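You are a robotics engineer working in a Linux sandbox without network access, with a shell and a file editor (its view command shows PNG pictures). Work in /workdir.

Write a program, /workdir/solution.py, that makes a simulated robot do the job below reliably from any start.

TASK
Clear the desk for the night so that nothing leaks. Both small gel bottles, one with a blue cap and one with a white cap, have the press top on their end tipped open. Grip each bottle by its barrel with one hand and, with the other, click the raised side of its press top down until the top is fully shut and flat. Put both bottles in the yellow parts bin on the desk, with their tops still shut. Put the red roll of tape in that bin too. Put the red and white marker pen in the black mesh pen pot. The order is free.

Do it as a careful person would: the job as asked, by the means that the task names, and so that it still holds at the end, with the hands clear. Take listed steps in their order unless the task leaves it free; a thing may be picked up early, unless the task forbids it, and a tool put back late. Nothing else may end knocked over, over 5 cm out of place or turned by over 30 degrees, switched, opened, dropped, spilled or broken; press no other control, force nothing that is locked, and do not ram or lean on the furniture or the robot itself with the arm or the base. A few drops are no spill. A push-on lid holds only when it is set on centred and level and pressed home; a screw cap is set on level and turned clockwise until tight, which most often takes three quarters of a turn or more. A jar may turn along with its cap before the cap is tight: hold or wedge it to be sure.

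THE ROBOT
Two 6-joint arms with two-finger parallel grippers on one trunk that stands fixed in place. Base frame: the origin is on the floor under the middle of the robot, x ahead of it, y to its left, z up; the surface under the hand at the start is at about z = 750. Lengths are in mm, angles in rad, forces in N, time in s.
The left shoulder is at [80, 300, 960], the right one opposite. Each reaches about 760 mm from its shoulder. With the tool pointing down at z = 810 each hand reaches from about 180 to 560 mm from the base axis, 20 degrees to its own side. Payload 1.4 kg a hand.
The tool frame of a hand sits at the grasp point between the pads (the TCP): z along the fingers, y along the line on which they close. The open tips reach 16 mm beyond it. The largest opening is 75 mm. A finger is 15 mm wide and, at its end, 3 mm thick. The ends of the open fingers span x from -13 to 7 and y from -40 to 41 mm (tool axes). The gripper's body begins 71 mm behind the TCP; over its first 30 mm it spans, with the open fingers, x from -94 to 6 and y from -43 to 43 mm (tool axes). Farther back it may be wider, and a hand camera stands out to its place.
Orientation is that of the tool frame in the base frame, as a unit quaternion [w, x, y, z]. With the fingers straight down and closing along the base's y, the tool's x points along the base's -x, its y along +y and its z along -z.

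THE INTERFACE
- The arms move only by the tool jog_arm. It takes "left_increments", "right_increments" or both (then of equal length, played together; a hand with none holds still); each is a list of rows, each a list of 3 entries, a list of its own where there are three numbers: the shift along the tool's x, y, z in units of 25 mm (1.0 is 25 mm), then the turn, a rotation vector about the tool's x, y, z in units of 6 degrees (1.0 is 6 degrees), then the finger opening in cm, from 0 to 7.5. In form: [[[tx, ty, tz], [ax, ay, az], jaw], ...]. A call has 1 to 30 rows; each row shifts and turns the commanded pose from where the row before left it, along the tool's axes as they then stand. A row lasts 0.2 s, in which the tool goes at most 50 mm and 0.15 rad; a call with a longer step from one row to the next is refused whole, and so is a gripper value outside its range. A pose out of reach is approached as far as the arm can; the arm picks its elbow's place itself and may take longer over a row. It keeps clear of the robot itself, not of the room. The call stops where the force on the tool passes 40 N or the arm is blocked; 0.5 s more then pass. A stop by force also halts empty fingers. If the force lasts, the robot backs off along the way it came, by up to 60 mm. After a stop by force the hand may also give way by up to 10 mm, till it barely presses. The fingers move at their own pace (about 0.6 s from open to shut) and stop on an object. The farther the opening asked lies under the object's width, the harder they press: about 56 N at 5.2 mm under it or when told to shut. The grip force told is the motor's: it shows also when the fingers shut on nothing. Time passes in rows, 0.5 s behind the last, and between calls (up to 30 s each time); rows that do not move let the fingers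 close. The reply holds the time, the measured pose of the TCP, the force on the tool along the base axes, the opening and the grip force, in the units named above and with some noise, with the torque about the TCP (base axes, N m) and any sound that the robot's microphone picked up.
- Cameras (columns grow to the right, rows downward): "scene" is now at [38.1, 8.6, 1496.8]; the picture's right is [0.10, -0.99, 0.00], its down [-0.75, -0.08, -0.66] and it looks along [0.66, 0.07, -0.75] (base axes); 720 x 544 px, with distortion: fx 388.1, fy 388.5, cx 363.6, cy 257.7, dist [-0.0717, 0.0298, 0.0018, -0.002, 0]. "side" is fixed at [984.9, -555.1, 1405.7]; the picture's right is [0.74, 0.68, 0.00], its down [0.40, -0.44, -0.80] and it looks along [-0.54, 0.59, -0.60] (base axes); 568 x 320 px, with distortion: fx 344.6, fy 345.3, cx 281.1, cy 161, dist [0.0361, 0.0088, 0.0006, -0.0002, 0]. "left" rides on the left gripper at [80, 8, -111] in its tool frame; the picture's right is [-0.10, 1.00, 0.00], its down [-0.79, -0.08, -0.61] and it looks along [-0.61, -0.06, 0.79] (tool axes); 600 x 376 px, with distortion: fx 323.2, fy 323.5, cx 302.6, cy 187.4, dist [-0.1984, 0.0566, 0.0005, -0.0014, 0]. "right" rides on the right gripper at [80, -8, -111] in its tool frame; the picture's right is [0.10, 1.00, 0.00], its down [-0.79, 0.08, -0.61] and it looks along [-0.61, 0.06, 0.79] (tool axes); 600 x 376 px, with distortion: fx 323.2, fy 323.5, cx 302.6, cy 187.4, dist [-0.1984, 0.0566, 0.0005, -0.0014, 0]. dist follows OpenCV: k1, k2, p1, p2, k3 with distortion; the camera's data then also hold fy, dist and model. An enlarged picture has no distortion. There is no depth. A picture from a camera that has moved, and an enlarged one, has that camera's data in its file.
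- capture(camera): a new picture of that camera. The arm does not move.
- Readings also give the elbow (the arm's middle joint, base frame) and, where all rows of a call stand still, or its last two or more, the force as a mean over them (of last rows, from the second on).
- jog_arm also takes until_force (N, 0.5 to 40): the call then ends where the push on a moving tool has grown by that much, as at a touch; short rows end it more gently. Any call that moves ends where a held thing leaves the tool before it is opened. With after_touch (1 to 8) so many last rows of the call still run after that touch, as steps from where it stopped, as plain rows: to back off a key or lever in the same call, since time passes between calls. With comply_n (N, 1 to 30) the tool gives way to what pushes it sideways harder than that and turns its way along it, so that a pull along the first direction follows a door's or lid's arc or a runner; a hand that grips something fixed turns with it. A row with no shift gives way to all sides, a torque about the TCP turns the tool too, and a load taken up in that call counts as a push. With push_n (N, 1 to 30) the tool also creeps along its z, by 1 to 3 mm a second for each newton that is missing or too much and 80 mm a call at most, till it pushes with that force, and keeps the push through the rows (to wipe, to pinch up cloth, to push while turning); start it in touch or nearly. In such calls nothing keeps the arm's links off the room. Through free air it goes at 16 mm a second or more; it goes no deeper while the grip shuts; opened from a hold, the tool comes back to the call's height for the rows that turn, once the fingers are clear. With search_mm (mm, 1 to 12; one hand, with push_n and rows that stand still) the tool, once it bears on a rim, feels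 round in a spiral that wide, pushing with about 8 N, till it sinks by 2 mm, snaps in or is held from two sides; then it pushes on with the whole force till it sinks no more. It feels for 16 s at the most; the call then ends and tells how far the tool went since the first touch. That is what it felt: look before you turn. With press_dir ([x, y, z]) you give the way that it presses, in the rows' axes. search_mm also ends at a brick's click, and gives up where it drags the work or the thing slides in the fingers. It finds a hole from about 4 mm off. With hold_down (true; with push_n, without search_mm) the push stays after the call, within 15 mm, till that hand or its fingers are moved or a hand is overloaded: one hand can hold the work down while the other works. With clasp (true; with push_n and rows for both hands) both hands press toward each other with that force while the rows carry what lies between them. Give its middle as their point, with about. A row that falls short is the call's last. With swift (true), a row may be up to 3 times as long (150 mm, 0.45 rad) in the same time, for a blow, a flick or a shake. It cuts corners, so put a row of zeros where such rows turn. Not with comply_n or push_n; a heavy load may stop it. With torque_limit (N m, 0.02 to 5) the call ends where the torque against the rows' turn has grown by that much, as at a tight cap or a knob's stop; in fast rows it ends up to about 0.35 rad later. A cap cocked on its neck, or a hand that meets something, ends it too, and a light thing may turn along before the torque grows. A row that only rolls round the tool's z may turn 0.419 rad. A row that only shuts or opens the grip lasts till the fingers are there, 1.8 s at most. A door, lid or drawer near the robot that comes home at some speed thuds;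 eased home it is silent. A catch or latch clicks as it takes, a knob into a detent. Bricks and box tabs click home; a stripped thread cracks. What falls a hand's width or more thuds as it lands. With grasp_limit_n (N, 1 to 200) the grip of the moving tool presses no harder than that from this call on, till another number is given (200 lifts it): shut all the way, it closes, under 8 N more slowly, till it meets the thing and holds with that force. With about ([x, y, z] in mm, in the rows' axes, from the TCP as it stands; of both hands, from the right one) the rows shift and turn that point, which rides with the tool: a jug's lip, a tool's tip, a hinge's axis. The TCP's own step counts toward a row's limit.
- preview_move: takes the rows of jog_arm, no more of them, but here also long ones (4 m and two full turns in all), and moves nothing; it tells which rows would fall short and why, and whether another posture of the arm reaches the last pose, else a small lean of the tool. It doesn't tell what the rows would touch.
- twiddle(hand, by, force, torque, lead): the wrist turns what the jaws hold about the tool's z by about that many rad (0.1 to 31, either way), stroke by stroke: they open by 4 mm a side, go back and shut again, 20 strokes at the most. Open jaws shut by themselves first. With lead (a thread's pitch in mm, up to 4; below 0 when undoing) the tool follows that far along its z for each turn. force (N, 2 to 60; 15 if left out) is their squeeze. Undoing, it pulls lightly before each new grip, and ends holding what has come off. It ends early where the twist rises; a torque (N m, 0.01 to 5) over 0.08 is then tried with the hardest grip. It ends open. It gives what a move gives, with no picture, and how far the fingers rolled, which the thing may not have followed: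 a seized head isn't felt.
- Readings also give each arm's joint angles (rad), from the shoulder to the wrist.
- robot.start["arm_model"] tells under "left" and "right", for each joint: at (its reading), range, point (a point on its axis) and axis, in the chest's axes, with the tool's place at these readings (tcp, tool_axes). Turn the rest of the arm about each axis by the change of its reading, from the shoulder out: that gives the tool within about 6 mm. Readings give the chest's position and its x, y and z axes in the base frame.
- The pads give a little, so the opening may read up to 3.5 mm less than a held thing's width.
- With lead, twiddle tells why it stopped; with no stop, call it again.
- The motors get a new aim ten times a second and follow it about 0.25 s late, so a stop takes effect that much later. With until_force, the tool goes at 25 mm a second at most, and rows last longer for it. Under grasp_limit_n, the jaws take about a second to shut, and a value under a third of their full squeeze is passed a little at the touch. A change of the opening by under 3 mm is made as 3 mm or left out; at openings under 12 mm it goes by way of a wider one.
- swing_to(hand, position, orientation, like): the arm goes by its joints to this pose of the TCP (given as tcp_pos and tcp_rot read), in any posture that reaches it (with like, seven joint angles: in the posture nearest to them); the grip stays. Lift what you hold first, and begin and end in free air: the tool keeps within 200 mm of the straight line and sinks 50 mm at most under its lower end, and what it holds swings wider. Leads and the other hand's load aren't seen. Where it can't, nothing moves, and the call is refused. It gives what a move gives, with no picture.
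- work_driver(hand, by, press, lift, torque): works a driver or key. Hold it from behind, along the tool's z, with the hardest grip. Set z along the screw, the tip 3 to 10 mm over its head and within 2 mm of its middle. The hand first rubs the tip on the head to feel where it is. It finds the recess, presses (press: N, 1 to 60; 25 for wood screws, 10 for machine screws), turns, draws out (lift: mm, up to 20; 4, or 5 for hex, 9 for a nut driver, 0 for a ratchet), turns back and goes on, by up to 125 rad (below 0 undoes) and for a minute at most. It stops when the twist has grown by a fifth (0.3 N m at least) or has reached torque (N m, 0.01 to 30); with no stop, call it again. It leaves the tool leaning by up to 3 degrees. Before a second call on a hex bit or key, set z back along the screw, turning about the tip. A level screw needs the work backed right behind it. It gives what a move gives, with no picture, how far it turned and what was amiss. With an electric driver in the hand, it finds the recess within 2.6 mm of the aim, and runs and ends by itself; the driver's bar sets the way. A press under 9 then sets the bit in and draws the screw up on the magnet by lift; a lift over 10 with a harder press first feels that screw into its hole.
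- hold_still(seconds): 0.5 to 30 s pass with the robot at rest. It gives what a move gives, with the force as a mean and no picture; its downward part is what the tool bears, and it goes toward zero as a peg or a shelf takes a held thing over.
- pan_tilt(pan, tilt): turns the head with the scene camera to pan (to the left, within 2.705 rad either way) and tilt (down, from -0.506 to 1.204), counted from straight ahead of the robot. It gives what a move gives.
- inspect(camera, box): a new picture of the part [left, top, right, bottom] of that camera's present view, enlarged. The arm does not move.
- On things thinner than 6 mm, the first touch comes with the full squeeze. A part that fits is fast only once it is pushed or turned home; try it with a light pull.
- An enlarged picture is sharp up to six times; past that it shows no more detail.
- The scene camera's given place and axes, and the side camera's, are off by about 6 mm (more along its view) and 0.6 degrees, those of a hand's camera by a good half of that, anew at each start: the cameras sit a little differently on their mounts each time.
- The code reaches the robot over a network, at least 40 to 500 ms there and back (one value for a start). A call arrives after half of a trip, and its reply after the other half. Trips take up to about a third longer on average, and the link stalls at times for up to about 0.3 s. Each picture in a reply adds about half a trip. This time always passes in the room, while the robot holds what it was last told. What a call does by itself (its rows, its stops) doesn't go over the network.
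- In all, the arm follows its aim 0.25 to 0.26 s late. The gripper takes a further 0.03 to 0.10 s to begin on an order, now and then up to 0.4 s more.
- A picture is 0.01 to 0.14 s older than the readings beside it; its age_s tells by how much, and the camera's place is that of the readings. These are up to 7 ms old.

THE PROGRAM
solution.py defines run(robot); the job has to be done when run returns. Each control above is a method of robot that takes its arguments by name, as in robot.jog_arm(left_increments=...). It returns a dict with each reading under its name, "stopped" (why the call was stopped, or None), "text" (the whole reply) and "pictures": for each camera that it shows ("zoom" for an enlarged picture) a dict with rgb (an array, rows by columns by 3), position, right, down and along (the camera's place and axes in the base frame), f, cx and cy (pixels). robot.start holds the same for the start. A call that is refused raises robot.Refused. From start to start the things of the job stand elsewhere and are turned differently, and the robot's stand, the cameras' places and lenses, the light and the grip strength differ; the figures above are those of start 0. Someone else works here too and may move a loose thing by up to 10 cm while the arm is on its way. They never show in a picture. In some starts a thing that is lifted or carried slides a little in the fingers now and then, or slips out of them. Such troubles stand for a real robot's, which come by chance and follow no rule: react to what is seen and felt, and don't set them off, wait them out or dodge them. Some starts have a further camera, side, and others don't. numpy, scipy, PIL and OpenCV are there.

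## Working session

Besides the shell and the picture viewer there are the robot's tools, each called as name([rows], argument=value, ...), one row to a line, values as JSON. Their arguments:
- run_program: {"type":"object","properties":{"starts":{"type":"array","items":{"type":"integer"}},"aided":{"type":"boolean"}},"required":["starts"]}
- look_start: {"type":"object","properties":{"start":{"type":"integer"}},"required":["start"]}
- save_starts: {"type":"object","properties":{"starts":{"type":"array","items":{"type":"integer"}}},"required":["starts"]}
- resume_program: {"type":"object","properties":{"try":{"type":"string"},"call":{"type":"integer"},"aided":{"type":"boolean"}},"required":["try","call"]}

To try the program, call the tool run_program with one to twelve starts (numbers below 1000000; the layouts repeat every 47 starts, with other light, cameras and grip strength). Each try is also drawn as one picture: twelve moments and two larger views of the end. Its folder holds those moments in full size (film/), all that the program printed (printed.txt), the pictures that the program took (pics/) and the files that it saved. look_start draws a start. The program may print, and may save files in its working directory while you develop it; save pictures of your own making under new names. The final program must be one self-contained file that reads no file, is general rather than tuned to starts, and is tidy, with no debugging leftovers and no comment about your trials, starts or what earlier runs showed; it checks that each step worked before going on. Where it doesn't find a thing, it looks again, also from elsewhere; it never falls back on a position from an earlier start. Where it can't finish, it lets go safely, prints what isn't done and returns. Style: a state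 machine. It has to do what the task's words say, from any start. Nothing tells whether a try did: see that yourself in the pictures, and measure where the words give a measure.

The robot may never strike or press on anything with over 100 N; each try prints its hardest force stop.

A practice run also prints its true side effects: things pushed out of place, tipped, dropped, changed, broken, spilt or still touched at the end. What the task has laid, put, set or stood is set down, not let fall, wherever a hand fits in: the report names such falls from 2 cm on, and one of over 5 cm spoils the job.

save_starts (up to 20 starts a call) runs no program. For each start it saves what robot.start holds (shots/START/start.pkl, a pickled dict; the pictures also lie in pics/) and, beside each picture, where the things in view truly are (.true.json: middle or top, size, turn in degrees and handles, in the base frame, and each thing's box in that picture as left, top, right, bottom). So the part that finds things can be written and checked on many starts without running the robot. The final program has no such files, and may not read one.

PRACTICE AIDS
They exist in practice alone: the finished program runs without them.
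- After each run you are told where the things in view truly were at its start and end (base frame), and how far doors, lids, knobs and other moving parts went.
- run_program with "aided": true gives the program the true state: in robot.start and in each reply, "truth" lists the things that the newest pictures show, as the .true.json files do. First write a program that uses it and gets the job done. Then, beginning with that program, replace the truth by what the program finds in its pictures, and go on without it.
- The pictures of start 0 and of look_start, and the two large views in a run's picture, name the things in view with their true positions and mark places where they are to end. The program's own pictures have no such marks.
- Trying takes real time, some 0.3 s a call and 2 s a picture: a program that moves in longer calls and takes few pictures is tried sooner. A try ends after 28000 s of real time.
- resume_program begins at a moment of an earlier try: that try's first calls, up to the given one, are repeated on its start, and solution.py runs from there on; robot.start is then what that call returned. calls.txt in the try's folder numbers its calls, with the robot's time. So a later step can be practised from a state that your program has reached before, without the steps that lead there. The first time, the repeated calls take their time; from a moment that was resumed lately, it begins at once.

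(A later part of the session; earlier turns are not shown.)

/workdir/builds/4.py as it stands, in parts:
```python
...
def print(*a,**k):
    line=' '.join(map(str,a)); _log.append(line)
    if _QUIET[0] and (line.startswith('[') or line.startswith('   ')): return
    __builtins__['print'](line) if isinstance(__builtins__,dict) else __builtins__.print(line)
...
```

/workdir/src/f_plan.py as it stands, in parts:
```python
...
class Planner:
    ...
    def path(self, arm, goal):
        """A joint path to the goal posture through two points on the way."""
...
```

```bash
cd /workdir && cut -c1-200 runs/021_start7/log.txt | head -70; cut -c1-200 runs/021_start4/log.txt
```

```text
[0-9 t11 cpu7] survey bl:9,-3/-79(0.00) wh:8,1/-7(0.24) ta:7,2 ma:9,0/0 po:0,1 bi:-10,1/-2
[9-26 t64 cpu2] calibrate bl:-3,-10/11(0.12) wh:-1,-3/-7(1.13) ta:-3,0 ma:-2,-2/-0 po:-1,-1 bi:-9,-5/-2
[26-35 t64 cpu7] review bl:-23,-6/11(0.13) wh:-2,-4/-7(1.95) ta:-16,2 ma:-18,-0/-1 po:-3,1 bi:-12,-7/-3
[35-35 t64 cpu0] choose 
[35-36 t64 cpu0] read_labels bl:-23,-6/11(0.27) wh:-2,-4/-7(1.95) ta:-16,2 ma:-18,-0/-1 po:-3,1 bi:-12,-7/-3
[36-36 t64 cpu3] choose Move left wall tape cost 58 at [299.3  52.1] -> InBin [639.4 103.4 767.2]
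[36-39 t86 cpu0] approach bl:-22,-5/11(0.27) wh:-2,-3/-7(1.95) ta:-16,2 ma:-15,-0/-1 po:-4,2 bi:-12,-5/-2 w40.0
[39-47 t98 cpu0] grip bl:-22,-5/11(0.27) wh:-2,-3/-7(1.95) ma:-15,-0/-1 po:-4,2 bi:-12,-5/-2 w17.0
[47-53 t104 cpu2] transport bl:-21,-5/11(0.39) wh:-3,-2/-7(2.35) ma:-16,-0/-1 po:-6,2 bi:-13,-5/-2 w17.0
[53-67 t124 cpu0] set_down bl:-21,-5/11(0.39) wh:-3,-2/-7(2.35) ta:-2,-10 ma:-16,-0/-1 po:-6,2 bi:-13,-5/-2 w34.9
[67-68 t124 cpu1] confirm bl:-20,-8/11(0.39) wh:-2,-4/-7(2.15) ta:1,-7 ma:-15,-2/-1 po:-4,3 bi:-9,-6/-2 w34.9
[68-71 t131 cpu0] review bl:-19,-8/11(0.43) wh:-2,-4/-7(2.23) ta:1,-7 ma:-15,-3/-1 po:-4,3 bi:-9,-6/-2 w34.9
[71-71 t131 cpu11] choose Move right cap white bottle cost 42 at [510.7  31.8] -> OnDesk [453.1  37.8 794.5]
[71-75 t149 cpu1] approach bl:-18,-6/11(0.43) wh:-2,-3/-7(2.38) ta:2,-5 ma:-14,-1/-1 po:-4,4 bi:-8,-4/-2 w48.0
[75-79 t157 cpu5] review bl:-17,-7/-79(0.00) wh:-2,-3/-7(2.46) ta:2,-5 ma:-14,-1/-1 po:-4,4 bi:-8,-4/-2 w48.0
[79-79 t157 cpu0] choose 
[79-80 t157 cpu0] read_labels bl:-17,-7/1(0.15) wh:-2,-3/-7(2.46) ta:2,-5 ma:-14,-1/-1 po:-4,5 bi:-8,-4/-2
[80-80 t157 cpu0] choose 
[80-84 t169 cpu1] read_labels bl:-17,-7/1(0.15) wh:-2,-3/-7(2.46) ta:2,-5 ma:-14,-1/-1 po:-4,5 bi:-8,-4/-2
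[84-90 t174 cpu9] review bl:-17,-7/-79(0.00) wh:-12,-2/-167(0.00) ta:1,-5 ma:-14,-1/-1 po:-5,4 bi:-9,-4/-2
[90-90 t174 cpu0] choose 
[90-91 t174 cpu0] read_labels bl:-18,-7/1(0.16) wh:-12,-2/-167(0.00) ta:1,-5 ma:-14,-1/-1 po:-5,4 bi:-9,-4/-2
[91-91 t174 cpu0] choose 
[91-95 t192 cpu1] read_labels bl:-18,-7/1(0.16) wh:-12,-2/-167(0.00) ta:1,-5 ma:-14,-1/-1 po:-5,4 bi:-9,-4/-2
[95-99 t199 cpu4] review bl:? wh:-12,-2/3(0.08) ta:1,-5 ma:-14,-1/-1 po:-5,4 bi:-10,-4/-2
[99-99 t199 cpu0] choose 
[99-130 t341 cpu62] search bl:-91,44/-79(0.00) wh:-11,-1/3(1.12) ta:-1,-5 ma:-13,-1/-1 po:-5,4 bi:-9,-3/-2
[130-133 t341 cpu2] review bl:? wh:-11,-1/3(1.20) ta:-2,-5 ma:-13,-1/-1 po:-5,4 bi:-9,-3/-2
[133-133 t341 cpu0] choose 
[133-136 t341 cpu15] search bl:1,-16,lying,z-32/-14(0.00) wh:-11,-1/3(1.90) ta:-2,-5 ma:-13,-0/-1 po:-5,4 bi:-10,-3/-2
[136-137 t341 cpu0] review bl:1,-16,lying,z-32/-14(0.00) wh:-11,-1/3(1.98) ta:-2,-5 ma:-13,-0/-1 po:-5,4 bi:-10,-3/-2
[137-137 t341 cpu8] choose Move right cap white bottle cost 40 at [502.3  34.9] -> OnDesk [483.2  36.6 794.5]
[137-141 t376 cpu1] approach bl:1,-16,lying,z-32/-14(0.00) wh:-10,-1/3(2.13) ta:-2,-4 ma:-13,-1/-1 po:-5,4 bi:-10,-3/-2 w48.0
[141-145 t385 cpu3] review bl:-1,-16,lying,z-32/-13(0.00) wh:-11,-1/3(2.21) ta:-2,-4 ma:-13,-1/-1 po:-5,4 bi:-10,-3/-2 w48.0
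[145-145 t385 cpu9] choose Move right cap white bottle cost 38 at [502.5  35. ] -> OnDesk [483.5  30.7 794.5]
[145-149 t404 cpu1] approach bl:-1,-16,lying,z-32/-13(0.00) wh:-10,-1/3(2.37) ta:-2,-4 ma:-13,-1/-1 po:-5,4 bi:-10,-3/-2 w48.0
[149-153 t413 cpu4] review bl:-2,-16,lying,z-32/-13(0.00) wh:-11,-1/3(2.45) ta:-2,-4 ma:-13,-1/-1 po:-5,4 bi:-11,-3/-2 w48.0
[153-153 t413 cpu10] choose Move right cap white bottle cost 38 at [502.5  34.9] -> OnDesk [483.5  30.7 794.5]
[153-157 t434 cpu1] approach bl:-2,-16,lying,z-32/-13(0.00) wh:-10,-1/3(2.58) ta:-2,-4 ma:-13,-1/-1 po:-5,4 bi:-11,-3/-2 w48.0
[157-161 t442 cpu3] review bl:-2,-16,lying,z-32/-13(0.00) wh:-11,-1/3(2.66) ta:-2,-4 ma:-13,-1/-1 po:-6,4 bi:-11,-3/-2 w48.0
[161-161 t442 cpu9] choose Move right cap white bottle cost 37 at [502.5  34.8] -> OnDesk [482.7  25.6 794.5]
[161-165 t462 cpu0] approach bl:-2,-16,lying,z-32/-13(0.00) wh:-10,-1/3(2.78) ta:-2,-5 ma:-13,-1/-1 po:-6,4 bi:-11,-3/-2 w48.0
[165-169 t470 cpu4] review bl:-3,-16,lying,z-32/-13(0.00) wh:-11,-1/3(2.86) ta:-3,-5 ma:-13,-1/-1 po:-6,4 bi:-11,-4/-2 w48.0
[169-169 t470 cpu15] choose Move right cap white bottle cost 37 at [502.4  34.8] -> OnDesk [481.   33.4 794.5]
[169-173 t497 cpu1] approach bl:-3,-16,lying,z-32/-13(0.00) wh:-11,-1/3(2.97) ta:-3,-5 ma:-13,-1/-1 po:-6,4 bi:-11,-4/-2 w48.0
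[173-177 t505 cpu3] review bl:-3,-16,lying,z-32/-13(0.00) wh:-11,-1/3(3.05) ta:-3,-5 ma:-13,-1/-1 po:-6,4 bi:-12,-4/-2 w48.0
[177-177 t505 cpu10] choose Move right cap white bottle cost 37 at [502.3  34.7] -> OnDesk [481.   33.4 794.5]
[177-181 t526 cpu1] approach bl:-3,-16,lying,z-32/-13(0.00) wh:-11,-1/3(3.20) ta:-3,-5 ma:-13,-1/-1 po:-6,4 bi:-12,-4/-2 w48.0
[181-185 t534 cpu3] review bl:-4,-15,lying,z-32/-13(0.00) wh:-11,-1/3(3.28) ta:-3,-5 ma:-13,-1/-1 po:-6,4 bi:-12,-4/-2 w48.0
[185-185 t534 cpu9] choose Move right cap white bottle cost 37 at [502.3  34.7] -> OnDesk [481.   31.7 794.5]
[185-189 t554 cpu1] approach bl:-4,-16,lying,z-32/-13(0.00) wh:-11,-1/3(3.40) ta:-3,-5 ma:-13,-1/-1 po:-6,4 bi:-12,-4/-2 w48.0
[189-193 t563 cpu3] review bl:-4,-15,lying,z-32/-13(0.00) wh:-11,-1/3(3.47) ta:-3,-5 ma:-13,-1/-1 po:-6,4 bi:-12,-4/-2 w48.0
[193-193 t563 cpu10] choose Move right cap white bottle cost 37 at [502.2  34.6] -> OnDesk [481.   32.  794.5]
[193-197 t584 cpu1] approach bl:-4,-16,lying,z-32/-13(0.00) wh:-11,-1/3(3.63) ta:-3,-5 ma:-13,-1/-1 po:-6,4 bi:-12,-4/-2 w48.0
[197-201 t592 cpu4] review bl:-4,-16,lying,z-32/-13(0.00) wh:-11,-1/3(3.71) ta:-3,-5 ma:-13,-1/-1 po:-6,4 bi:-13,-4/-2 w48.0
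[201-201 t592 cpu13] choose Move right cap white bottle cost 37 at [502.1  34.6] -> OnDesk [481.   32.  794.5]
[201-205 t616 cpu1] approach bl:-4,-16,lying,z-32/-13(0.00) wh:-11,-1/3(3.83) ta:-3,-5 ma:-13,-1/-1 po:-6,4 bi:-13,-4/-2 w48.0
[205-209 t624 cpu4] review bl:-4,-16,lying,z-32/-13(0.00) wh:-11,-1/3(3.91) ta:-3,-5 ma:-13,-1/-1 po:-6,4 bi:-13,-4/-2 w48.0
[209-209 t624 cpu12] choose Move right cap white bottle cost 37 at [502.1  34.6] -> OnDesk [481.   32.  794.5]
[209-213 t648 cpu1] approach bl:-4,-16,lying,z-32/-13(0.00) wh:-11,-1/3(4.06) ta:-3,-5 ma:-13,-1/-1 po:-6,4 bi:-13,-4/-2 w48.0
[213-217 t656 cpu5] review bl:-4,-17,lying,z-32/-13(0.00) wh:-11,-1/3(4.13) ta:-3,-5 ma:-14,-1/-1 po:-6,4 bi:-13,-4/-2 w48.0
[217-217 t656 cpu13] choose Move right cap white bottle cost 37 at [502.   34.6] -> OnDesk [481.   25.4 794.5]
[217-221 t682 cpu1] approach bl:-4,-17,lying,z-32/-13(0.00) wh:-11,-1/3(4.28) ta:-3,-5 ma:-14,-1/-1 po:-6,4 bi:-13,-4/-2 w48.0
[221-225 t690 cpu4] review bl:-5,-16,lying,z-32/-13(0.00) wh:-11,-1/3(4.36) ta:-4,-5 ma:-14,-2/-1 po:-6,4 bi:-13,-4/-2 w48.0
[225-225 t690 cpu12] choose Move right cap white bottle cost 37 at [502.   34.6] -> OnDesk [481.   25.4 794.5]
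[225-229 t713 cpu1] approach bl:-5,-16,lying,z-32/-13(0.00) wh:-11,-1/3(4.50) ta:-4,-5 ma:-14,-2/-1 po:-6,4 bi:-13,-4/-2 w48.0
[229-233 t721 cpu4] review bl:-4,-16,lying,z-32/-13(0.00) wh:-11,-1/3(4.58) ta:-4,-5 ma:-14,-2/-1 po:-7,4 bi:-14,-4/-2 w48.0
[233-233 t721 cpu12] choose Move right cap white bottle cost 37 at [501.9  34.6] -> OnDesk [481.   27.1 794.5]
[233-237 t745 cpu1] approach bl:-4,-16,lying,z-32/-13(0.00) wh:-11,-1/3(4.70) ta:-4,-5 ma:-14,-2/-1 po:-7,4 bi:-14,-4/-2 w48.0
[237-241 t753 cpu4] review bl:-4,-16,lying,z-32/-13(0.00) wh:-11,-1/3(4.77) ta:-4,-5 ma:-14,-2/-1 po:-7,4 bi:-14,-4/-2 w48.0
[0-9 t12 cpu7] survey bl:-1,-3/42(0.00) wh:-3,-2/6(0.19) ta:-2,-1 ma:2,-3/-0 po:-6,-5 bi:-13,-11/-0
[9-25 t67 cpu2] calibrate bl:-4,-5/-18(0.08) wh:-0,-2/-4(0.87) ta:1,-0 ma:-0,-4/-1 po:-0,-5 bi:-8,-12/-1
[25-32 t67 cpu7] review bl:-15,-10/-28(0.17) wh:-1,-2/-4(1.01) ta:-7,-5 ma:-11,-9/-2 po:-2,-6 bi:-10,-12/-1
[32-32 t67 cpu0] choose 
[32-33 t67 cpu0] read_labels bl:-15,-10/-48(0.23) wh:-1,-2/-4(1.01) ta:-7,-5 ma:-10,-9/-2 po:-2,-6 bi:-10,-12/-1
[33-33 t67 cpu14] choose Slide left rim bin cost 31 at [729.2 251.6] -> [643.7 261.8]
[33-36 t98 cpu0] approach bl:-14,-10/-48(0.23) wh:-1,-2/-4(1.01) ta:-7,-5 ma:-10,-9/-2 po:-2,-6 bi:-8,-11/-1 w44.0
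[36-46 t111 cpu0] grip bl:-14,-10/-48(0.23) wh:-1,-2/-4(1.01) ta:-7,-5 ma:-10,-9/-2 po:-2,-6 bi:-13,-5/-1 w2.7
[46-54 t125 cpu0] slide bl:-14,-10/-48(0.23) wh:-1,-2/-4(1.01) ta:-7,-5 ma:-10,-9/-2 po:-2,-6 bi:-13,6/-1 w29.7
[54-59 t130 cpu4] review bl:-14,-10/-48(0.31) wh:-9,-7/-64(0.00) ta:-7,-4 ma:-10,-9/-2 po:-4,-7 bi:-10,-11/-1 w29.7
[59-59 t130 cpu0] choose 
[59-60 t130 cpu0] read_labels bl:-14,-10/-48(0.31) wh:-9,-7/-14(0.16) ta:-7,-4 ma:-10,-9/-2 po:-4,-6 bi:-11,-11/-1
[60-60 t130 cpu0] choose 
[60-65 t140 cpu2] read_labels bl:-15,-10/-38(0.62) wh:-9,-7/-4(0.46) ta:-7,-4 ma:-10,-9/-2 po:-3,-6 bi:-11,-11/-1
[65-68 t147 cpu1] review bl:-15,-10/-38(0.73) wh:-9,-7/-4(0.52) ta:-7,-4 ma:-10,-9/-2 po:-4,-6 bi:-10,-11/-1
[68-68 t147 cpu3] choose Move left wall tape cost 75 at [316.8 231.8] -> InBin [661.4 232.  773.4]
[68-72 t156 cpu1] approach bl:-15,-10/-38(0.73) wh:-9,-7/-4(0.69) ta:-7,-4 ma:-10,-9/-2 po:-4,-6 bi:-10,-11/-1 w39.7
[72-76 t162 cpu1] review bl:-15,-10/-38(0.84) wh:-9,-7/-4(0.92) ta:-7,-4 ma:-10,-9/-2 po:-4,-7 bi:-10,-11/-1 w39.7
[76-76 t162 cpu3] choose Move left wall tape cost 73 at [316.5 231.7] -> InBin [661.3 230.5 773.4]
[76-79 t172 cpu0] approach bl:-15,-9/-38(0.84) wh:-8,-6/-4(0.92) ta:-5,-2 ma:-9,-8/-2 po:-2,-6 bi:-9,-11/-1 w39.7
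[79-87 t184 cpu0] grip bl:-15,-9/-38(0.84) wh:-8,-6/-4(0.92) ma:-9,-8/-2 po:-2,-6 bi:-9,-11/-1 w16.5
[87-90 t191 cpu1] transport bl:-13,-11/-38(0.84) wh:-8,-6/-4(0.92) ma:-8,-9/-2 po:-1,-5 bi:-6,-11/-1 w16.2
[90-108 t214 cpu0] set_down bl:-13,-11/-38(0.84) wh:-8,-6/-4(0.92) ta:-5,-1 ma:-8,-9/-2 po:-1,-5 bi:-6,-11/-1 w35.4
[108-109 t214 cpu0] confirm bl:-12,-11/-38(0.84) wh:-7,-6/-4(0.92) ta:-3,-5 ma:-7,-9/-2 po:-0,-5 bi:-5,-10/-1 w35.4
[109-112 t221 cpu0] review bl:-12,-10/-38(0.89) wh:-8,-6/-4(0.98) ta:-4,-7 ma:-7,-8/-2 po:-1,-5 bi:-6,-10/-1 w35.4
[112-112 t221 cpu10] choose Move left cap white bottle cost 42 at [445.5 114.1] -> OnDesk [398.8 154.5 794.5]
[112-115 t236 cpu0] approach bl:-12,-9/-38(0.89) wh:-7,-5/-4(1.08) ta:-5,-8 ma:-7,-7/-2 po:-1,-4 bi:-6,-9/-1 w48.3
[115-126 t252 cpu0] grip bl:-12,-9/-38(0.89) ta:-5,-8 ma:-7,-7/-2 po:-1,-4 bi:-6,-9/-1 w22.4
[126-129 t258 cpu0] transport bl:-12,-9/-38(0.89) ta:-5,-7 ma:-7,-7/-2 po:-1,-4 bi:-6,-9/-1 w22.4
[129-138 t270 cpu0] set_down bl:-12,-9/-38(0.89) wh:-6,-2/-5(1.08) ta:-5,-7 ma:-7,-7/-2 po:-1,-4 bi:-6,-9/-1 w38.6
[138-139 t270 cpu0] confirm bl:-12,-9/-38(0.89) wh:-6,-2/-5(1.24) ta:-5,-7 ma:-7,-7/-2 po:-1,-4 bi:-6,-9/-1 w38.6
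[139-142 t276 cpu0] review bl:-12,-9/-38(0.95) wh:-6,-3/-5(1.33) ta:-5,-7 ma:-7,-7/-2 po:-2,-4 bi:-6,-9/-1 w38.6
[142-142 t276 cpu4] choose Station right barrel white bottle cost 21 at [398. 153.]
[142-145 t288 cpu0] approach bl:-11,-7/-38(0.95) wh:-4,-2/-5(1.53) ta:-4,-6 ma:-6,-6/-2 po:-1,-3 bi:-6,-7/-1 w48.1
[145-154 t301 cpu0] grip bl:-11,-7/-38(0.95) wh:-2,-1/-4(1.53) ta:-4,-6 ma:-6,-6/-2 po:-1,-3 bi:-6,-7/-1 w24.6
      [164] heard: click
[154-165 t317 cpu1] press bl:-10,-7/-38(0.95) wh:-3,-2/-3 ta:-4,-6 ma:-6,-6/-2 po:-1,-3 bi:-6,-7/-1 w24.6
[165-174 t330 cpu0] let_go bl:-10,-7/-38(0.95) wh:-3,-2/-3 ta:-4,-6 ma:-6,-6/-2 po:-1,-3 bi:-6,-7/-1 w47.5
[174-177 t338 cpu0] review bl:-10,-7/-38(1.00) wh:-5,-2/-3 ta:-4,-6 ma:-6,-6/-2 po:-1,-3 bi:-6,-7/-1 w47.5
[177-177 t338 cpu1] choose Move left cap white bottle cost 19 at [396.1 152.7] -> InBin [663.  296.8 798.5]
[177-180 t344 cpu0] approach bl:-10,-7/-38(1.00) wh:-4,-2/-3 ta:-4,-6 ma:-6,-5/-2 po:-1,-3 bi:-5,-7/-1 w47.8
[180-190 t359 cpu0] grip bl:-10,-7/-38(1.00) ta:-4,-6 ma:-6,-5/-2 po:-1,-3 bi:-5,-7/-1 w22.4
[190-194 t364 cpu1] transport bl:-10,-7/-38(1.00) ta:-4,-6 ma:-6,-5/-2 po:-1,-3 bi:-5,-7/-1 w22.4
[194-209 t384 cpu0] set_down bl:-10,-7/-38(1.00) wh:-10,-5 ta:-4,-6 ma:-6,-5/-2 po:-1,-3 bi:-5,-7/-1 w38.3
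[209-210 t384 cpu0] confirm bl:-10,-7/-38(1.00) wh:-2,-6 ta:-4,-6 ma:-6,-5/-2 po:-2,-3 bi:-5,-7/-1 w38.3
[210-213 t390 cpu0] review bl:-10,-7/-38(1.06) wh:-3,-6 ta:-4,-6 ma:-6,-5/-2 po:-2,-3 bi:-5,-7/-1 w38.3
[213-213 t390 cpu7] choose Move right cap blue bottle cost 64 at [690.3 -74.9] -> OnDesk [375.1 175.4 794.5]
[213-216 t404 cpu1] approach bl:-8,-5/-38(1.19) wh:-3,-5 ta:-4,-5 ma:-4,-4/-1 po:-2,-2 bi:-5,-5/-1 w47.5
[216-228 t421 cpu0] grip wh:-3,-5 ta:-4,-5 ma:-4,-4/-1 po:-2,-2 bi:-5,-5/-1 w22.4
[228-231 t428 cpu1] transport wh:-2,-4 ta:-3,-4 ma:-3,-4/-1 po:-1,-1 bi:-4,-5/-1 w22.4
[231-244 t445 cpu0] set_down bl:-3,-11/-38(1.19) wh:-2,-4 ta:-3,-4 ma:-3,-4/-1 po:-1,-1 bi:-4,-5/-1 w38.3
[244-245 t445 cpu0] confirm bl:-5,-6/-38(1.15) wh:-2,-4 ta:-3,-4 ma:-3,-4/-1 po:-2,-1 bi:-4,-4/-1 w38.3
[245-248 t453 cpu0] review bl:-4,-4/-38(1.17) wh:-2,-4 ta:-3,-3 ma:-3,-3/-1 po:-2,-1 bi:-4,-4/-1 w38.3
[248-248 t453 cpu5] choose Station left barrel blue bottle cost 22 at [376.1 186. ]
[248-252 t465 cpu1] approach bl:-3,-3/-38(1.17) wh:-2,-3 ta:-3,-3 ma:-3,-3/-1 po:-2,-1 bi:-4,-4/-1 w48.3
[252-258 t476 cpu0] grip bl:-2,-3/-38(1.17) wh:-2,-3 ta:-3,-3 ma:-3,-3/-1 po:-2,-1 bi:-4,-4/-1 w29.2
trouble: the left hand does not hold the blue bottle
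[258-266 t489 cpu0] recover bl:-2,-3/-38(1.17) wh:-2,-3 ta:-3,-3 ma:-3,-3/-1 po:-2,-1 bi:-4,-4/-1
[266-268 t489 cpu4] review bl:-3,-2/44(0.00) wh:-2,-4 ta:-3,-3 ma:-3,-3/-1 po:-2,-1 bi:-4,-4/-0
[268-268 t489 cpu0] choose 
[268-269 t489 cpu0] read_labels bl:-4,-2/4(0.19) wh:-2,-4 ta:-3,-3 ma:-3,-3/-1 po:-2,-1 bi:-4,-4/-0
[269-269 t489 cpu0] choose 
[269-272 t501 cpu1] read_labels bl:-4,-2/4(0.56) wh:-1,-3 ta:-2,-3 ma:-3,-3/-1 po:-1,-1 bi:-4,-4/-1
[272-275 t508 cpu1] review bl:-4,-2/4(0.62) wh:-2,-3 ta:-2,-3 ma:-2,-3/-1 po:-2,-1 bi:-4,-4/-1
[275-275 t508 cpu12] choose Move left cap blue bottle cost 34 at [375.3 188.1] -> OnDesk [378.2 182.1 794.5]
[275-278 t525 cpu0] approach bl:-4,-2/4(0.72) wh:-2,-3 ta:-3,-3 ma:-3,-3/-1 po:-2,-1 bi:-4,-4/-1 w48.1
[278-286 t537 cpu0] grip wh:-2,-3 ta:-3,-3 ma:-3,-3/-1 po:-2,-1 bi:-4,-4/-1 w22.7
[286-289 t541 cpu0] transport wh:-2,-3 ta:-3,-3 ma:-3,-3/-1 po:-2,-1 bi:-4,-3/-1 w22.7
[289-298 t554 cpu0] set_down bl:-2,-3/4(0.72) wh:-2,-3 ta:-3,-3 ma:-3,-3/-1 po:-2,-1 bi:-4,-3/-1 w37.5
[298-299 t554 cpu0] confirm bl:-5,-4/4(0.86) wh:-2,-3 ta:-3,-3 ma:-3,-3/-1 po:-1,-1 bi:-4,-3/-1 w37.5
[299-302 t560 cpu0] review bl:-4,-3/4(0.93) wh:-2,-3 ta:-3,-3 ma:-2,-3/-1 po:-2,-1 bi:-4,-3/-1 w37.5
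[302-302 t560 cpu3] choose Station left barrel blue bottle cost 20 at [376.5 182.2]
[302-305 t570 cpu0] approach bl:-4,-3/4(1.03) wh:-1,-3 ta:-2,-3 ma:-2,-3/-1 po:-1,-1 bi:-3,-3/-1 w47.5
[305-311 t580 cpu0] grip bl:-4,-3/4(1.03) wh:-1,-3 ta:-2,-3 ma:-2,-3/-1 po:-1,-1 bi:-3,-3/-1 w24.6
      [338] heard: click
[311-339 t621 cpu1] press bl:-4,-2/3 wh:-2,-3 ta:-2,-3 ma:-2,-3/-1 po:-1,-1 bi:-3,-4/-1 w24.6
[339-348 t636 cpu0] let_go bl:-4,-2/3 wh:-2,-3 ta:-2,-3 ma:-2,-3/-1 po:-1,-1 bi:-3,-4/-1 w47.8
[348-351 t642 cpu1] review bl:-3,-2/3 wh:-2,-3 ta:-2,-3 ma:-2,-3/-1 po:-1,-1 bi:-3,-4/-1 w47.8
[351-351 t642 cpu2] choose Move left cap blue bottle cost 23 at [377.9 182.4] -> InBin [644.1 170.5 798.5]
[351-354 t650 cpu0] approach bl:-3,-1/3 wh:-2,-3 ta:-2,-3 ma:-2,-3/-1 po:-1,-1 bi:-3,-3/-1 w47.8
[354-362 t662 cpu0] grip wh:-2,-3 ta:-2,-3 ma:-2,-3/-1 po:-1,-1 bi:-3,-3/-1 w22.4
[362-366 t667 cpu1] transport wh:-2,-3 ta:-3,-3 ma:-2,-3/-1 po:-1,-1 bi:-3,-3/-1 w22.4
[366-381 t687 cpu0] set_down bl:-4,-3 wh:-2,-3 ta:-3,-3 ma:-2,-3/-1 po:-1,-1 bi:-3,-3/-1 w38.6
[381-382 t687 cpu0] confirm bl:1,-4 wh:-2,-3 ta:-3,-3 ma:-2,-3/-1 po:-1,-1 bi:-3,-3/-1 w38.6
[382-385 t693 cpu1] review bl:-1,-3 wh:-2,-3 ta:-3,-3 ma:-2,-3/-1 po:-1,-1 bi:-3,-3/-1 w38.6
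[385-385 t693 cpu3] choose Slide left rim bin cost 34 at [656.5 249.5] -> [729.3 251.7]
[385-388 t701 cpu0] approach bl:-2,-3 wh:-2,-4 ta:-3,-3 ma:-3,-3/-1 po:-2,-1 bi:-4,-4/-1 w44.6
[388-398 t714 cpu0] grip bl:-3,1 wh:-2,0 ta:-3,1 ma:-3,-3/-1 po:-2,-1 bi:-5,0/-1 w2.7
[398-407 t729 cpu0] slide bl:-3,5 wh:-5,4 ta:-4,4 ma:-3,-3/-1 po:-2,-1 bi:-5,3/1 w29.7
[407-410 t734 cpu1] review bl:-5,-4 wh:-2,-3 ta:-4,4 ma:-3,-3/-1 po:-2,-1 bi:-3,-4/0 w29.7
[410-410 t734 cpu1] choose Move left shaft marker cost 36 at [594.4  84.8] -> InPot [509.6 347.6 823.5]
[410-413 t741 cpu0] approach bl:-5,-4 wh:-2,-3 ta:-4,4 ma:-3,-3/-1 po:-2,-1 bi:-3,-4/0 w41.6
[413-423 t755 cpu0] grip bl:-5,-4 wh:-2,-3 ta:-4,4 po:-2,-1 bi:-3,-4/0 w15.9
[423-426 t764 cpu1] transport bl:-5,-4 wh:-2,-2 ta:5,-10 po:-2,-1 bi:-2,-4/0 w15.7
[426-439 t780 cpu0] set_down bl:-5,-4 wh:-2,-2 ta:5,-10 ma:-6,-3 po:-2,-1 bi:-2,-4/0 w35.6
[439-440 t780 cpu0] confirm bl:-5,-4 wh:-3,-2 ta:5,-10 ma:-3,-2 po:-2,-1 bi:-2,-5/0 w35.6
[440-443 t787 cpu1] review bl:-5,-4 wh:-2,-3 ta:5,-10 ma:-3,-2 po:-2,-1 bi:-2,-5/0 w35.6
[443-443 t787 cpu0] choose 
[443-443 t787 cpu0] finish bl:-5,-4 wh:-2,-3 ta:5,-10 ma:-3,-2 po:-2,-1 bi:-2,-5/0
calls 443 pictures 74 clock 787.1
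```

```bash
cd /workdir && cat runs/021_start6/printed.txt | cut -c1-300; sed -n '470,492p' runs/021_start6/calls.txt | cut -c1-250; cat dev/replay.py dev/lib.py dev/r4.py dev/sub.py
```

```text
trouble: the right arm was stopped: stopped in row 3 (right hand): the arm was blocked; the commanded pose is now the measured one
trouble: the right arm was stopped: stopped in row 3 (right hand): the arm was blocked; the commanded pose is now the measured one
trouble: the right arm was stopped: stopped in row 3 (right hand): the arm was blocked; the commanded pose is now the measured one
trouble: the top of the white bottle did not click
trouble: the right arm was stopped: stopped in row 3 (right hand): the arm was blocked; the commanded pose is now the measured one
trouble: the right arm was stopped: stopped in row 3 (right hand): the arm was blocked; the commanded pose is now the measured one
calls 788 pictures 120 clock 1087.2
470 674.2 s capture
471 675.3 s swing_to
472 676.2 s swing_to
473 677.0 s swing_to
474 677.8 s swing_to
475 678.6 s swing_to
476 681.2 s jog_arm
477 686.6 s jog_arm
478 687.5 s swing_to
479 688.3 s swing_to
480 688.4 s inspect
481 689.5 s swing_to
482 690.3 s swing_to
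483 691.1 s swing_to
484 691.9 s swing_to
485 692.7 s swing_to
486 693.5 s swing_to
487 694.7 s jog_arm
488 696.0 s jog_arm
489 696.8 s jog_arm
490 697.6 s swing_to
491 698.4 s swing_to
492 703.8 s jog_arm
# replay a recorded try offline: python3 dev/replay.py runs/NNN_startS [own]  (own: use the try's own source)
import sys,pickle,glob,os,numpy as np,cv2
def load(d):
    f=open(glob.glob(d+'/**/rec.pkl',recursive=True)[0],'rb'); out=[]; pics=sorted(glob.glob(d+'/pics/*.png'),key=lambda p:int(os.path.basename(p).split('_')[0])); pics=[p for p in pics if '/000_' not in p]
    while 1:
        try: name,kw,rep=pickle.load(f)
        except EOFError: return out
        if isinstance(rep,dict) and rep.get('pictures'):
            for k,p in rep['pictures'].items(): p['file']=d+'/pics/000_%s.png'%k if name=='start' else pics.pop(0); p['rgb']=cv2.imread(p['file'])[...,::-1].copy()
        out.append((name,kw,rep))
class End(BaseException): pass
class Replay:
    replay=1
    class Refused(Exception): pass
    def __init__(s,d,upto=10**9): s.log=load(d); s.start=s.log[0][2]; s.i=0; s.upto=upto
    def __getattr__(s,name):
        def call(**kw):
            s.i+=1
            if s.i>=len(s.log) or s.i>s.upto: raise End('end at %d'%s.i)
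            n,k,rep=s.log[s.i]
            if n!=name: raise End('diverged at %d: %s, was %s'%(s.i,name,n))
            if isinstance(rep,str): raise s.Refused(rep)
            return rep
        return call
def replay(d,upto=10**9,src=None,pre=None):
    """returns (namespace, job)"""
    ns={}
    if src: exec(compile(open(src).read(),src,'exec'),ns)
    else:
        for f in sorted(glob.glob('/workdir/src/*.py'))+['/workdir/dev/hook.py']: exec(compile(open(f).read(),f,'exec'),ns)
    init=ns['Job'].__init__
    def keep(self,r): init(self,r); ns['job']=self
    ns['Job'].__init__=keep
    if pre: pre(ns)
    try: ns['run'](Replay(d,upto))
    except End as e: print(e)
    return ns,ns['job']
if __name__=='__main__': replay(sys.argv[1],src=sys.argv[2] if len(sys.argv)>2 else None)
import sys,time,pickle,glob,os; sys.path.insert(0,'/workdir/dev')
for f in sorted(glob.glob('/workdir/src/*.py')): exec(compile(open(f).read(),f,'exec'))
np.set_printoptions(precision=1,suppress=True,linewidth=220); rad=np.radians
TRUE={'blue bottle':'hand gel bottle','white bottle':'nearly empty gel bottle','tape':'insulating tape','marker':'marker pen','pot':'pen pot','bin':'parts bin'}
def TH(t): return t if isinstance(t,dict) else {x['name']:x for x in t}
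def draw(view,w,extra=()):
    im=view.rgb.copy(); im[view.open<.5]=im[view.open<.5]//2+np.array([0,0,60],np.uint8)
    for t in w.standing():
        if view.depth(t.pose[:3,3])<40: continue
        sp,n,c=outline(view,t.parts_at(t.pose),t.pose)
        for u,v in view.project(carry(t.pose,sp)):
            if abs(u)<3000 and abs(v)<3000: cv2.circle(im,(int(u+.5),int(v+.5)),1,(0,255,0) if t.seen else (255,0,255),-1)
    for parts,pose in extra:
        sp,n,c=outline(view,parts,pose)
        for u,v in view.project(carry(pose,sp)): cv2.circle(im,(int(u+.5),int(v+.5)),1,(0,255,255),-1)
    return im
def save(path,ims,cols=2,scale=1):
    h=max(i.shape[0] for i in ims); w=max(i.shape[1] for i in ims); rows=-(-len(ims)//cols)
    out=np.zeros((h*rows,w*cols,3),np.uint8)
    for k,i in enumerate(ims): out[k//cols*h:k//cols*h+i.shape[0],k%cols*w:k%cols*w+i.shape[1]]=i
    cv2.imwrite(path,cv2.resize(out[...,::-1],None,fx=scale,fy=scale,interpolation=cv2.INTER_AREA))
def scatter(sets,xr,yr,title='',size=(400,300)):
    im=np.full((size[1],size[0],3),255,np.uint8); P=lambda x,y:(int((x-xr[0])/(xr[1]-xr[0])*size[0]),int((yr[1]-y)/(yr[1]-yr[0])*size[1]))
    for x in np.linspace(*xr,9): cv2.line(im,P(x,yr[0]),P(x,yr[1]),(120,120,120) if x==0 else (225,225,225)); cv2.putText(im,'%g'%x,P(x,yr[0]+.01*(yr[1]-yr[0])),0,.33,(0,0,0))
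    for y in np.linspace(*yr,9): cv2.line(im,P(xr[0],y),P(xr[1],y),(120,120,120) if y==0 else (225,225,225)); cv2.putText(im,'%g'%y,P(xr[0],y),0,.33,(0,0,0))
    for k,(xs,ys) in enumerate(sets):
        for x,y in zip(xs,ys): cv2.circle(im,P(np.clip(x,*xr),np.clip(y,*yr)),2,[(220,0,0),(0,0,220),(0,150,0),(200,120,0),(150,0,150),(0,0,0)][k%6],-1)
    cv2.putText(im,title,(60,14),0,.45,(0,0,0)); return im
# draw observe() results for calls in a range
import sys; sys.path.insert(0,'/workdir/dev')
from replay import *
d,src,a,b=sys.argv[1],sys.argv[2],int(sys.argv[3]),int(sys.argv[4]); ims=[]
def pre(ns):
    exec('def draw'+open('/workdir/dev/lib.py').read().split('def draw')[1],ns)
    W=ns['World']; o=W.observe
    def ob(self,view,*x,**k):
        r=o(self,view,*x,**k); j=ns['job']
        if a<=j.robot.n<=b:
            print('  obs',j.robot.n,view.camera,' '.join('%s q%.2f b%.2f s%.2f%s'%(t.name[:2],f.quality,f.blended,f.share,'' if t in r[1] else ' X') for t,f in r[0].items() if f.share>.1),'|',ns['_errs'](j))
            im=ns['draw'](view,self,[(t.parts_at(f.pose),f.pose) for t,f in r[0].items() if t not in r[1] and f.share>.25]); cv2.putText(im,str(j.robot.n),(5,20),0,.7,(0,255,0),2); ims.append(im)
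        return r
    W.observe=ob
    pr=ns['print']; ns['print']=lambda *x,**k: pr(*x) if a-3<=ns['job'].robot.n<=b+3 else None
ns,job=replay(d,b+1,src,pre)
ns['save']('/workdir/view/m.png',ims,min(3,len(ims)),float(sys.argv[5]) if len(sys.argv)>5 else .8)
def sub(f,*pairs):
    s=open('/workdir/src/'+f).read()
    for a,b in zip(pairs[::2],pairs[1::2]):
        if isinstance(a,tuple): i=s.index(a[0]); a=s[i:s.index(a[1],i+1) if a[1] else None]
        assert s.count(a)==1,(f,a,s.count(a))
        s=s.replace(a,b)
    open('/workdir/src/'+f,'w').write(s)
```

```bash
cd /workdir && cat > dev/p1.py <<'E'
import sys,pickle,numpy as np
np.set_printoptions(precision=1,suppress=True,linewidth=220)
def load(d):
    f=open(d+'/rec.pkl','rb'); out=[]
    while 1:
        try: out.append(pickle.load(f))
        except EOFError: return out
R=load(sys.argv[1]); a,b=int(sys.argv[2]),int(sys.argv[3])
for i in range(a,b):
    n,kw,rep=R[i]
    if isinstance(rep,str): print(i,n,rep); continue
    t=rep.get('truth') or {}
    if not isinstance(t,dict): t={x['name']:x for x in t}
    s=''
    for k in sys.argv[4:]:
        for name in t:
            if k in name: s+=' '+str({a:b for a,b in t[name].items() if a!='name'})
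    side=kw.get('hand') or ('left' if 'left_increments' in kw else 'right')
    print(i,n,side,rep.get('clock'),rep.get(side+'_tcp_pos'),rep.get(side+'_force'),rep.get(side+'_grip_width'),rep.get('stopped'),'HEARD' if 'heard' in rep.get('text','') else '',s)
E
python3 dev/p1.py runs/021_start6 476 500 empty | cut -c1-520
```

```text
476 jog_arm left 681.2 [478.3, 172.8, 813.5] [-2.5, -0.4, 1.1] 24.9 None   {'centre': [481.0, 172.0, 795.0], 'size': [38.0, 25.0, 89.0], 'yaw': -89.0, 'tilt': 1, 'foot_top_z': [750.0, 839.0]}
477 jog_arm right 686.6 [483.6, 158.7, 904.2] [-5.2, -2.6, 0.9] 0.0 None   {'centre': [481.0, 171.0, 795.0], 'size': [38.0, 25.0, 89.0], 'yaw': -89.0, 'tilt': 1, 'foot_top_z': [750.0, 839.0]}
478 swing_to right 687.5 [483.2, 159.2, 903.6] [6.4, 3.1, -2.2] 0.0 None   {'centre': [481.0, 171.0, 795.0], 'size': [38.0, 25.0, 89.0], 'yaw': -89.0, 'tilt': 0, 'foot_top_z': [750.0, 839.0]}
479 swing_to right 688.3 [484.7, 160.9, 890.9] [0.1, 0.1, 3.3] 0.0 None   {'centre': [481.0, 171.0, 795.0], 'size': [38.0, 25.0, 89.0], 'yaw': -89.0, 'tilt': 0, 'foot_top_z': [750.0, 839.0]}
480 inspect right None None None None None   {'centre': [481.0, 171.0, 795.0], 'size': [38.0, 25.0, 89.0], 'yaw': -89.0, 'tilt': 0, 'foot_top_z': [750.0, 839.0]}
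481 swing_to right 689.5 [481.7, 158.9, 873.7] [-8.6, -5.0, 1.0] 0.0 None   {'centre': [481.0, 171.0, 795.0], 'size': [38.0, 25.0, 89.0], 'yaw': -90.0, 'tilt': 0, 'foot_top_z': [750.0, 839.0]}
482 swing_to right 690.3 [484.6, 160.0, 882.1] [-5.0, -1.7, -1.6] 0.0 None   {'centre': [481.0, 171.0, 795.0], 'size': [38.0, 25.0, 89.0], 'yaw': -90.0, 'tilt': 0, 'foot_top_z': [750.0, 839.0]}
483 swing_to right 691.1 [484.6, 160.4, 881.4] [7.3, 5.0, -0.6] 0.0 None   {'centre': [481.0, 171.0, 795.0], 'size': [38.0, 25.0, 89.0], 'yaw': -90.0, 'tilt': 0, 'foot_top_z': [750.0, 839.0]}
484 swing_to right 691.9 [485.0, 159.7, 880.3] [-6.8, -3.8, 0.6] 0.0 None   {'centre': [481.0, 171.0, 795.0], 'size': [38.0, 25.0, 89.0], 'yaw': -90.0, 'tilt': 0, 'foot_top_z': [750.0, 839.0]}
485 swing_to right 692.7 [484.0, 160.6, 870.1] [-1.3, -0.9, 1.1] 0.0 None   {'centre': [481.0, 171.0, 795.0], 'size': [38.0, 25.0, 89.0], 'yaw': -90.0, 'tilt': 0, 'foot_top_z': [750.0, 839.0]}
486 swing_to right 693.5 [483.6, 160.3, 864.4] [-5.1, -2.0, 1.6] 0.0 None   {'centre': [481.0, 171.0, 795.0], 'size': [38.0, 25.0, 89.0], 'yaw': -90.0, 'tilt': 0, 'foot_top_z': [750.0, 839.0]}
487 jog_arm right 694.7 [483.0, 161.0, 861.9] [-3.0, -1.6, 3.7] 0.0 None   {'centre': [481.0, 171.0, 795.0], 'size': [38.0, 25.0, 89.0], 'yaw': -90.0, 'tilt': 0, 'foot_top_z': [750.0, 839.0]}
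488 jog_arm right 696.0 [477.9, 161.2, 858.7] [0.5, 0.0, 4.4] 0.0 None HEARD  {'centre': [481.0, 171.0, 795.0], 'size': [38.0, 25.0, 89.0], 'yaw': -89.0, 'tilt': 0, 'foot_top_z': [750.0, 839.0]}
489 jog_arm right 696.8 [480.4, 162.0, 861.3] [-11.0, -6.2, 0.6] 0.0 None   {'centre': [481.0, 171.0, 795.0], 'size': [38.0, 25.0, 89.0], 'yaw': -89.0, 'tilt': 0, 'foot_top_z': [750.0, 839.0]}
490 swing_to right 697.6 [479.9, 161.3, 876.7] [7.8, 3.7, -2.2] 0.0 None   {'centre': [481.0, 171.0, 795.0], 'size': [38.0, 25.0, 89.0], 'yaw': -89.0, 'tilt': 0, 'foot_top_z': [750.0, 839.0]}
491 swing_to right 698.4 [479.4, 160.8, 900.4] [6.5, 4.2, -2.8] 0.0 None   {'centre': [481.0, 171.0, 795.0], 'size': [38.0, 25.0, 89.0], 'yaw': -89.0, 'tilt': 0, 'foot_top_z': [750.0, 839.0]}
492 jog_arm right 703.8 [374.0, -395.2, 1057.5] [3.9, 0.3, 1.8] 0.0 None   {'centre': [481.0, 171.0, 795.0], 'size': [38.0, 25.0, 89.0], 'yaw': -89.0, 'tilt': 0, 'foot_top_z': [750.0, 839.0]}
493 swing_to right 704.7 [373.6, -394.7, 1053.8] [-0.3, 0.7, 1.3] 0.0 None   {'centre': [481.0, 171.0, 795.0], 'size': [38.0, 25.0, 89.0], 'yaw': -89.0, 'tilt': 0, 'foot_top_z': [750.0, 839.0]}
494 jog_arm left 705.9 [478.5, 172.4, 813.5] [-0.6, -0.2, -0.5] 47.9 None   {'centre': [481.0, 171.0, 794.0], 'size': [38.0, 25.0, 89.0], 'yaw': -90.0, 'tilt': 0, 'foot_top_z': [750.0, 839.0]}
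495 swing_to left 706.7 [478.3, 177.5, 824.6] [0.8, -1.1, -3.5] 47.9 None   {'centre': [481.0, 171.0, 794.0], 'size': [38.0, 25.0, 89.0], 'yaw': -90.0, 'tilt': 0, 'foot_top_z': [750.0, 839.0]}
496 swing_to left 707.5 [481.8, 183.3, 840.2] [-0.1, 0.4, -2.2] 47.9 None   {'centre': [481.0, 171.0, 794.0], 'size': [38.0, 25.0, 89.0], 'yaw': -90.0, 'tilt': 0, 'foot_top_z': [750.0, 839.0]}
497 swing_to left 708.3 [482.0, 188.0, 852.9] [-5.1, -2.1, -0.5] 47.9 None   {'centre': [481.0, 171.0, 794.0], 'size': [38.0, 25.0, 89.0], 'yaw': -90.0, 'tilt': 0, 'foot_top_z': [750.0, 839.0]}
498 swing_to left 709.2 [483.0, 194.2, 865.9] [-0.8, -0.7, -2.8] 47.9 None   {'centre': [481.0, 171.0, 794.0], 'size': [38.0, 25.0, 89.0], 'yaw': -90.0, 'tilt': 0, 'foot_top_z': [750.0, 839.0]}
499 jog_arm left 712.8 [379.5, 403.0, 1067.0] [1.5, -0.5, 0.3] 47.9 None   {'centre': [481.0, 171.0, 794.0], 'size': [38.0, 25.0, 89.0], 'yaw': -90.0, 'tilt': 0, 'foot_top_z': [750.0, 839.0]}
```

```bash
cd /workdir && python3 - <<'E'
import sys; sys.path.insert(0,'dev')
import pickle
def load(d):
    f=open(d+'/rec.pkl','rb'); out=[]
    while 1:
        try: out.append(pickle.load(f))
        except EOFError: return out
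R=load('runs/021_start6')
print(R[488][2]['text'][:900])
t=R[488][2]['truth']
print(type(t)); 
for x in (t.items() if isinstance(t,dict) else t): print(x)
E
ls runs/021_start6/pics | tail -70 | tr '\n' ' '; ls runs/021_start6/film
```

```text
clock: 696.0
left_tcp_pos: [478.5, 172.6, 813.4]
left_tcp_rot: [-0.254, -0.604, 0.711, -0.254]
left_force: [-1.6, -0.4, 1.2]
left_ft_torque: [0.0, 0.12, -0.03]
left_grip_width: 24.9
left_gripper_force: 14.6
left_joint angles: [-0.037, 0.925, 0.0, 1.464, 0.859, 0.843, 1.332]
left_elbow: [291.0, 308.0, 1119.1]
right_tcp_pos: [477.9, 161.2, 858.7]
right_tcp_rot: [-0.259, 0.39, 0.791, 0.393]
right_force: [0.5, 0.0, 4.4]
right_ft_torque: [0.04, -0.06, -0.03]
right_grip_width: 0.0
right_gripper_force: 38.9
right_joint angles: [0.586, 1.227, 0.0, 0.855, 0.473, 0.731, 1.77]
right_elbow: [283.9, -151.0, 1048.9]
right joints allow a turn about the tool's z of: [0.175, -0.698]
chest position: [-0.1, 0.1, 959.8]
chest axes: [[1.0, 0.0, 0.0001], [0.0, 1.0, 0.0], [-0.0001, 0.0, 1.0]]
head pan, tilt: [0.152, 0.951]
heard: click
stops so far: 4
<class 'list'>
{'name': 'hand gel bottle', 'centre': [706.0, -83.0, 794.0], 'size': [38.0, 25.0, 89.0], 'yaw': -97.0, 'tilt': 0, 'foot_top_z': [750.0, 839.0]}
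{'name': 'blue press top', 'centre': [706.0, -83.0, 850.0], 'handles': [[699.0, -82.0, 849.0]], 'moves': 'turns', 'axis': [-0.12, -0.99, 0.0], 'pivot': [706.0, -83.0, 849.0], 'now': 20.0, 'shut_open': [0.0, 20.0]}
{'name': 'parts bin', 'centre': [727.0, 201.0, 812.0], 'size': [150.0, 235.0, 125.0], 'yaw': -135.0, 'tilt': 0, 'foot_top_z': [750.0, 875.0], 'handles': [[645.0, 281.0, 815.0]]}
{'name': 'nearly empty gel bottle', 'centre': [481.0, 171.0, 795.0], 'size': [38.0, 25.0, 89.0], 'yaw': -89.0, 'tilt': 0, 'foot_top_z': [750.0, 839.0]}
{'name': 'white press top', 'centre': [481.0, 171.0, 850.0], 'handles': [[473.0, 171.0, 849.0]], 'moves': 'turns', 'axis': [0.01, -1.0, 0.0], 'pivot': [481.0, 171.0, 849.0], 'now': 20.0, 'shut_open': [0.0, 20.0]}
{'name': 'insulating tape', 'centre': [715.0, 216.0, 763.0], 'size': [62.0, 62.0, 19.0], 'yaw': 46.0, 'tilt': 0, 'foot_top_z': [754.0, 773.0]}
{'name': 'marker pen', 'centre': [579.0, 47.0, 759.0], 'size': [135.0, 20.0, 18.0], 'yaw': -71.0, 'tilt': 0, 'foot_top_z': [750.0, 768.0]}
{'name': 'pen pot', 'centre': [607.0, 349.0, 799.0], 'size': [80.0, 80.0, 98.0], 'yaw': 35.0, 'tilt': 0, 'foot_top_z': [750.0, 848.0]}
{'name': 'white gel bottle cap', 'centre': [481.0, 171.0, 836.0], 'size': [23.0, 23.0, 20.0], 'yaw': -89.0, 'tilt': 0, 'foot_top_z': [826.0, 846.0]}
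{'name': 'rechargeable battery', 'centre': [395.0, 365.0, 778.0], 'size': [14.0, 14.0, 50.0], 'yaw': 140.0, 'tilt': 0, 'foot_top_z': [753.0, 803.0]}
{'name': 'rechargeable battery', 'centre': [420.0, 390.0, 778.0], 'size': [14.0, 14.0, 50.0], 'yaw': 29.0, 'tilt': 0, 'foot_top_z': [753.0, 803.0]}
{'name': 'rechargeable battery', 'centre': [369.0, 390.0, 778.0], 'size': [14.0, 14.0, 50.0], 'yaw': 103.0, 'tilt': 0, 'foot_top_z': [753.0, 803.0]}
{'name': 'battery rack', 'centre': [382.0, 403.0, 761.0], 'size': [108.0, 70.0, 22.0], 'yaw': -45.0, 'tilt': 0, 'foot_top_z': [750.0, 772.0]}
{'name': 'rechargeable battery', 'centre': [395.0, 416.0, 778.0], 'size': [14.0, 14.0, 50.0], 'yaw': -8.0, 'tilt': 0, 'foot_top_z': [753.0, 803.0]}
{'name': 'rechargeable battery', 'centre': [344.0, 416.0, 778.0], 'size': [14.0, 14.0, 50.0], 'yaw': 66.0, 'tilt': 0, 'foot_top_z': [753.0, 803.0]}
{'name': 'test button', 'centre': [477.0, 456.0, 786.0], 'handles': [[477.0, 456.0, 788.0]], 'moves': 'slides', 'axis': [0.0, 0.0, -1.0], 'now': -0.0, 'shut_open': [0.0, 2.0]}
589_right.json 589_right.png 603_right.json 603_right.png 616_right.json 616_right.png 619_zoom.json 619_zoom.png 623_left.json 623_left.png 633_zoom.json 633_zoom.png 665_zoom.json 665_zoom.png 666_zoom.json 666_zoom.png 667_zoom.json 667_zoom.png 670_zoom.json 670_zoom.png 673_zoom.json 673_zoom.png 676_left.json 676_left.png 688_zoom.json 688_zoom.png 711_zoom.json 711_zoom.png 714_left.json 714_left.png 729_left.json 729_left.png 730_zoom.json 730_zoom.png 749_left.json 749_left.png 752_zoom.json 752_zoom.png 753_zoom.json 753_zoom.png 756_left.json 756_left.png 757_zoom.json 757_zoom.png 775_zoom.json 775_zoom.png 776_zoom.json 776_zoom.png 777_zoom.json 777_zoom.png 780_left.json 780_left.png 791_left.json 791_left.png 800_left.json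 800_left.png 803_zoom.json 803_zoom.png 807_left.json 807_left.png 821_left.json 821_left.png 822_zoom.json 822_zoom.png 838_left.json 838_left.png 841_zoom.json 841_zoom.png 842_zoom.json 842_zoom.png 00_0s.png
01_40s.png
02_92s.png
03_135s.png
04_191s.png
05_272s.png
06_344s.png
07_480s.png
08_658s.png
09_810s.png
10_948s.png
11_1088s.png
```

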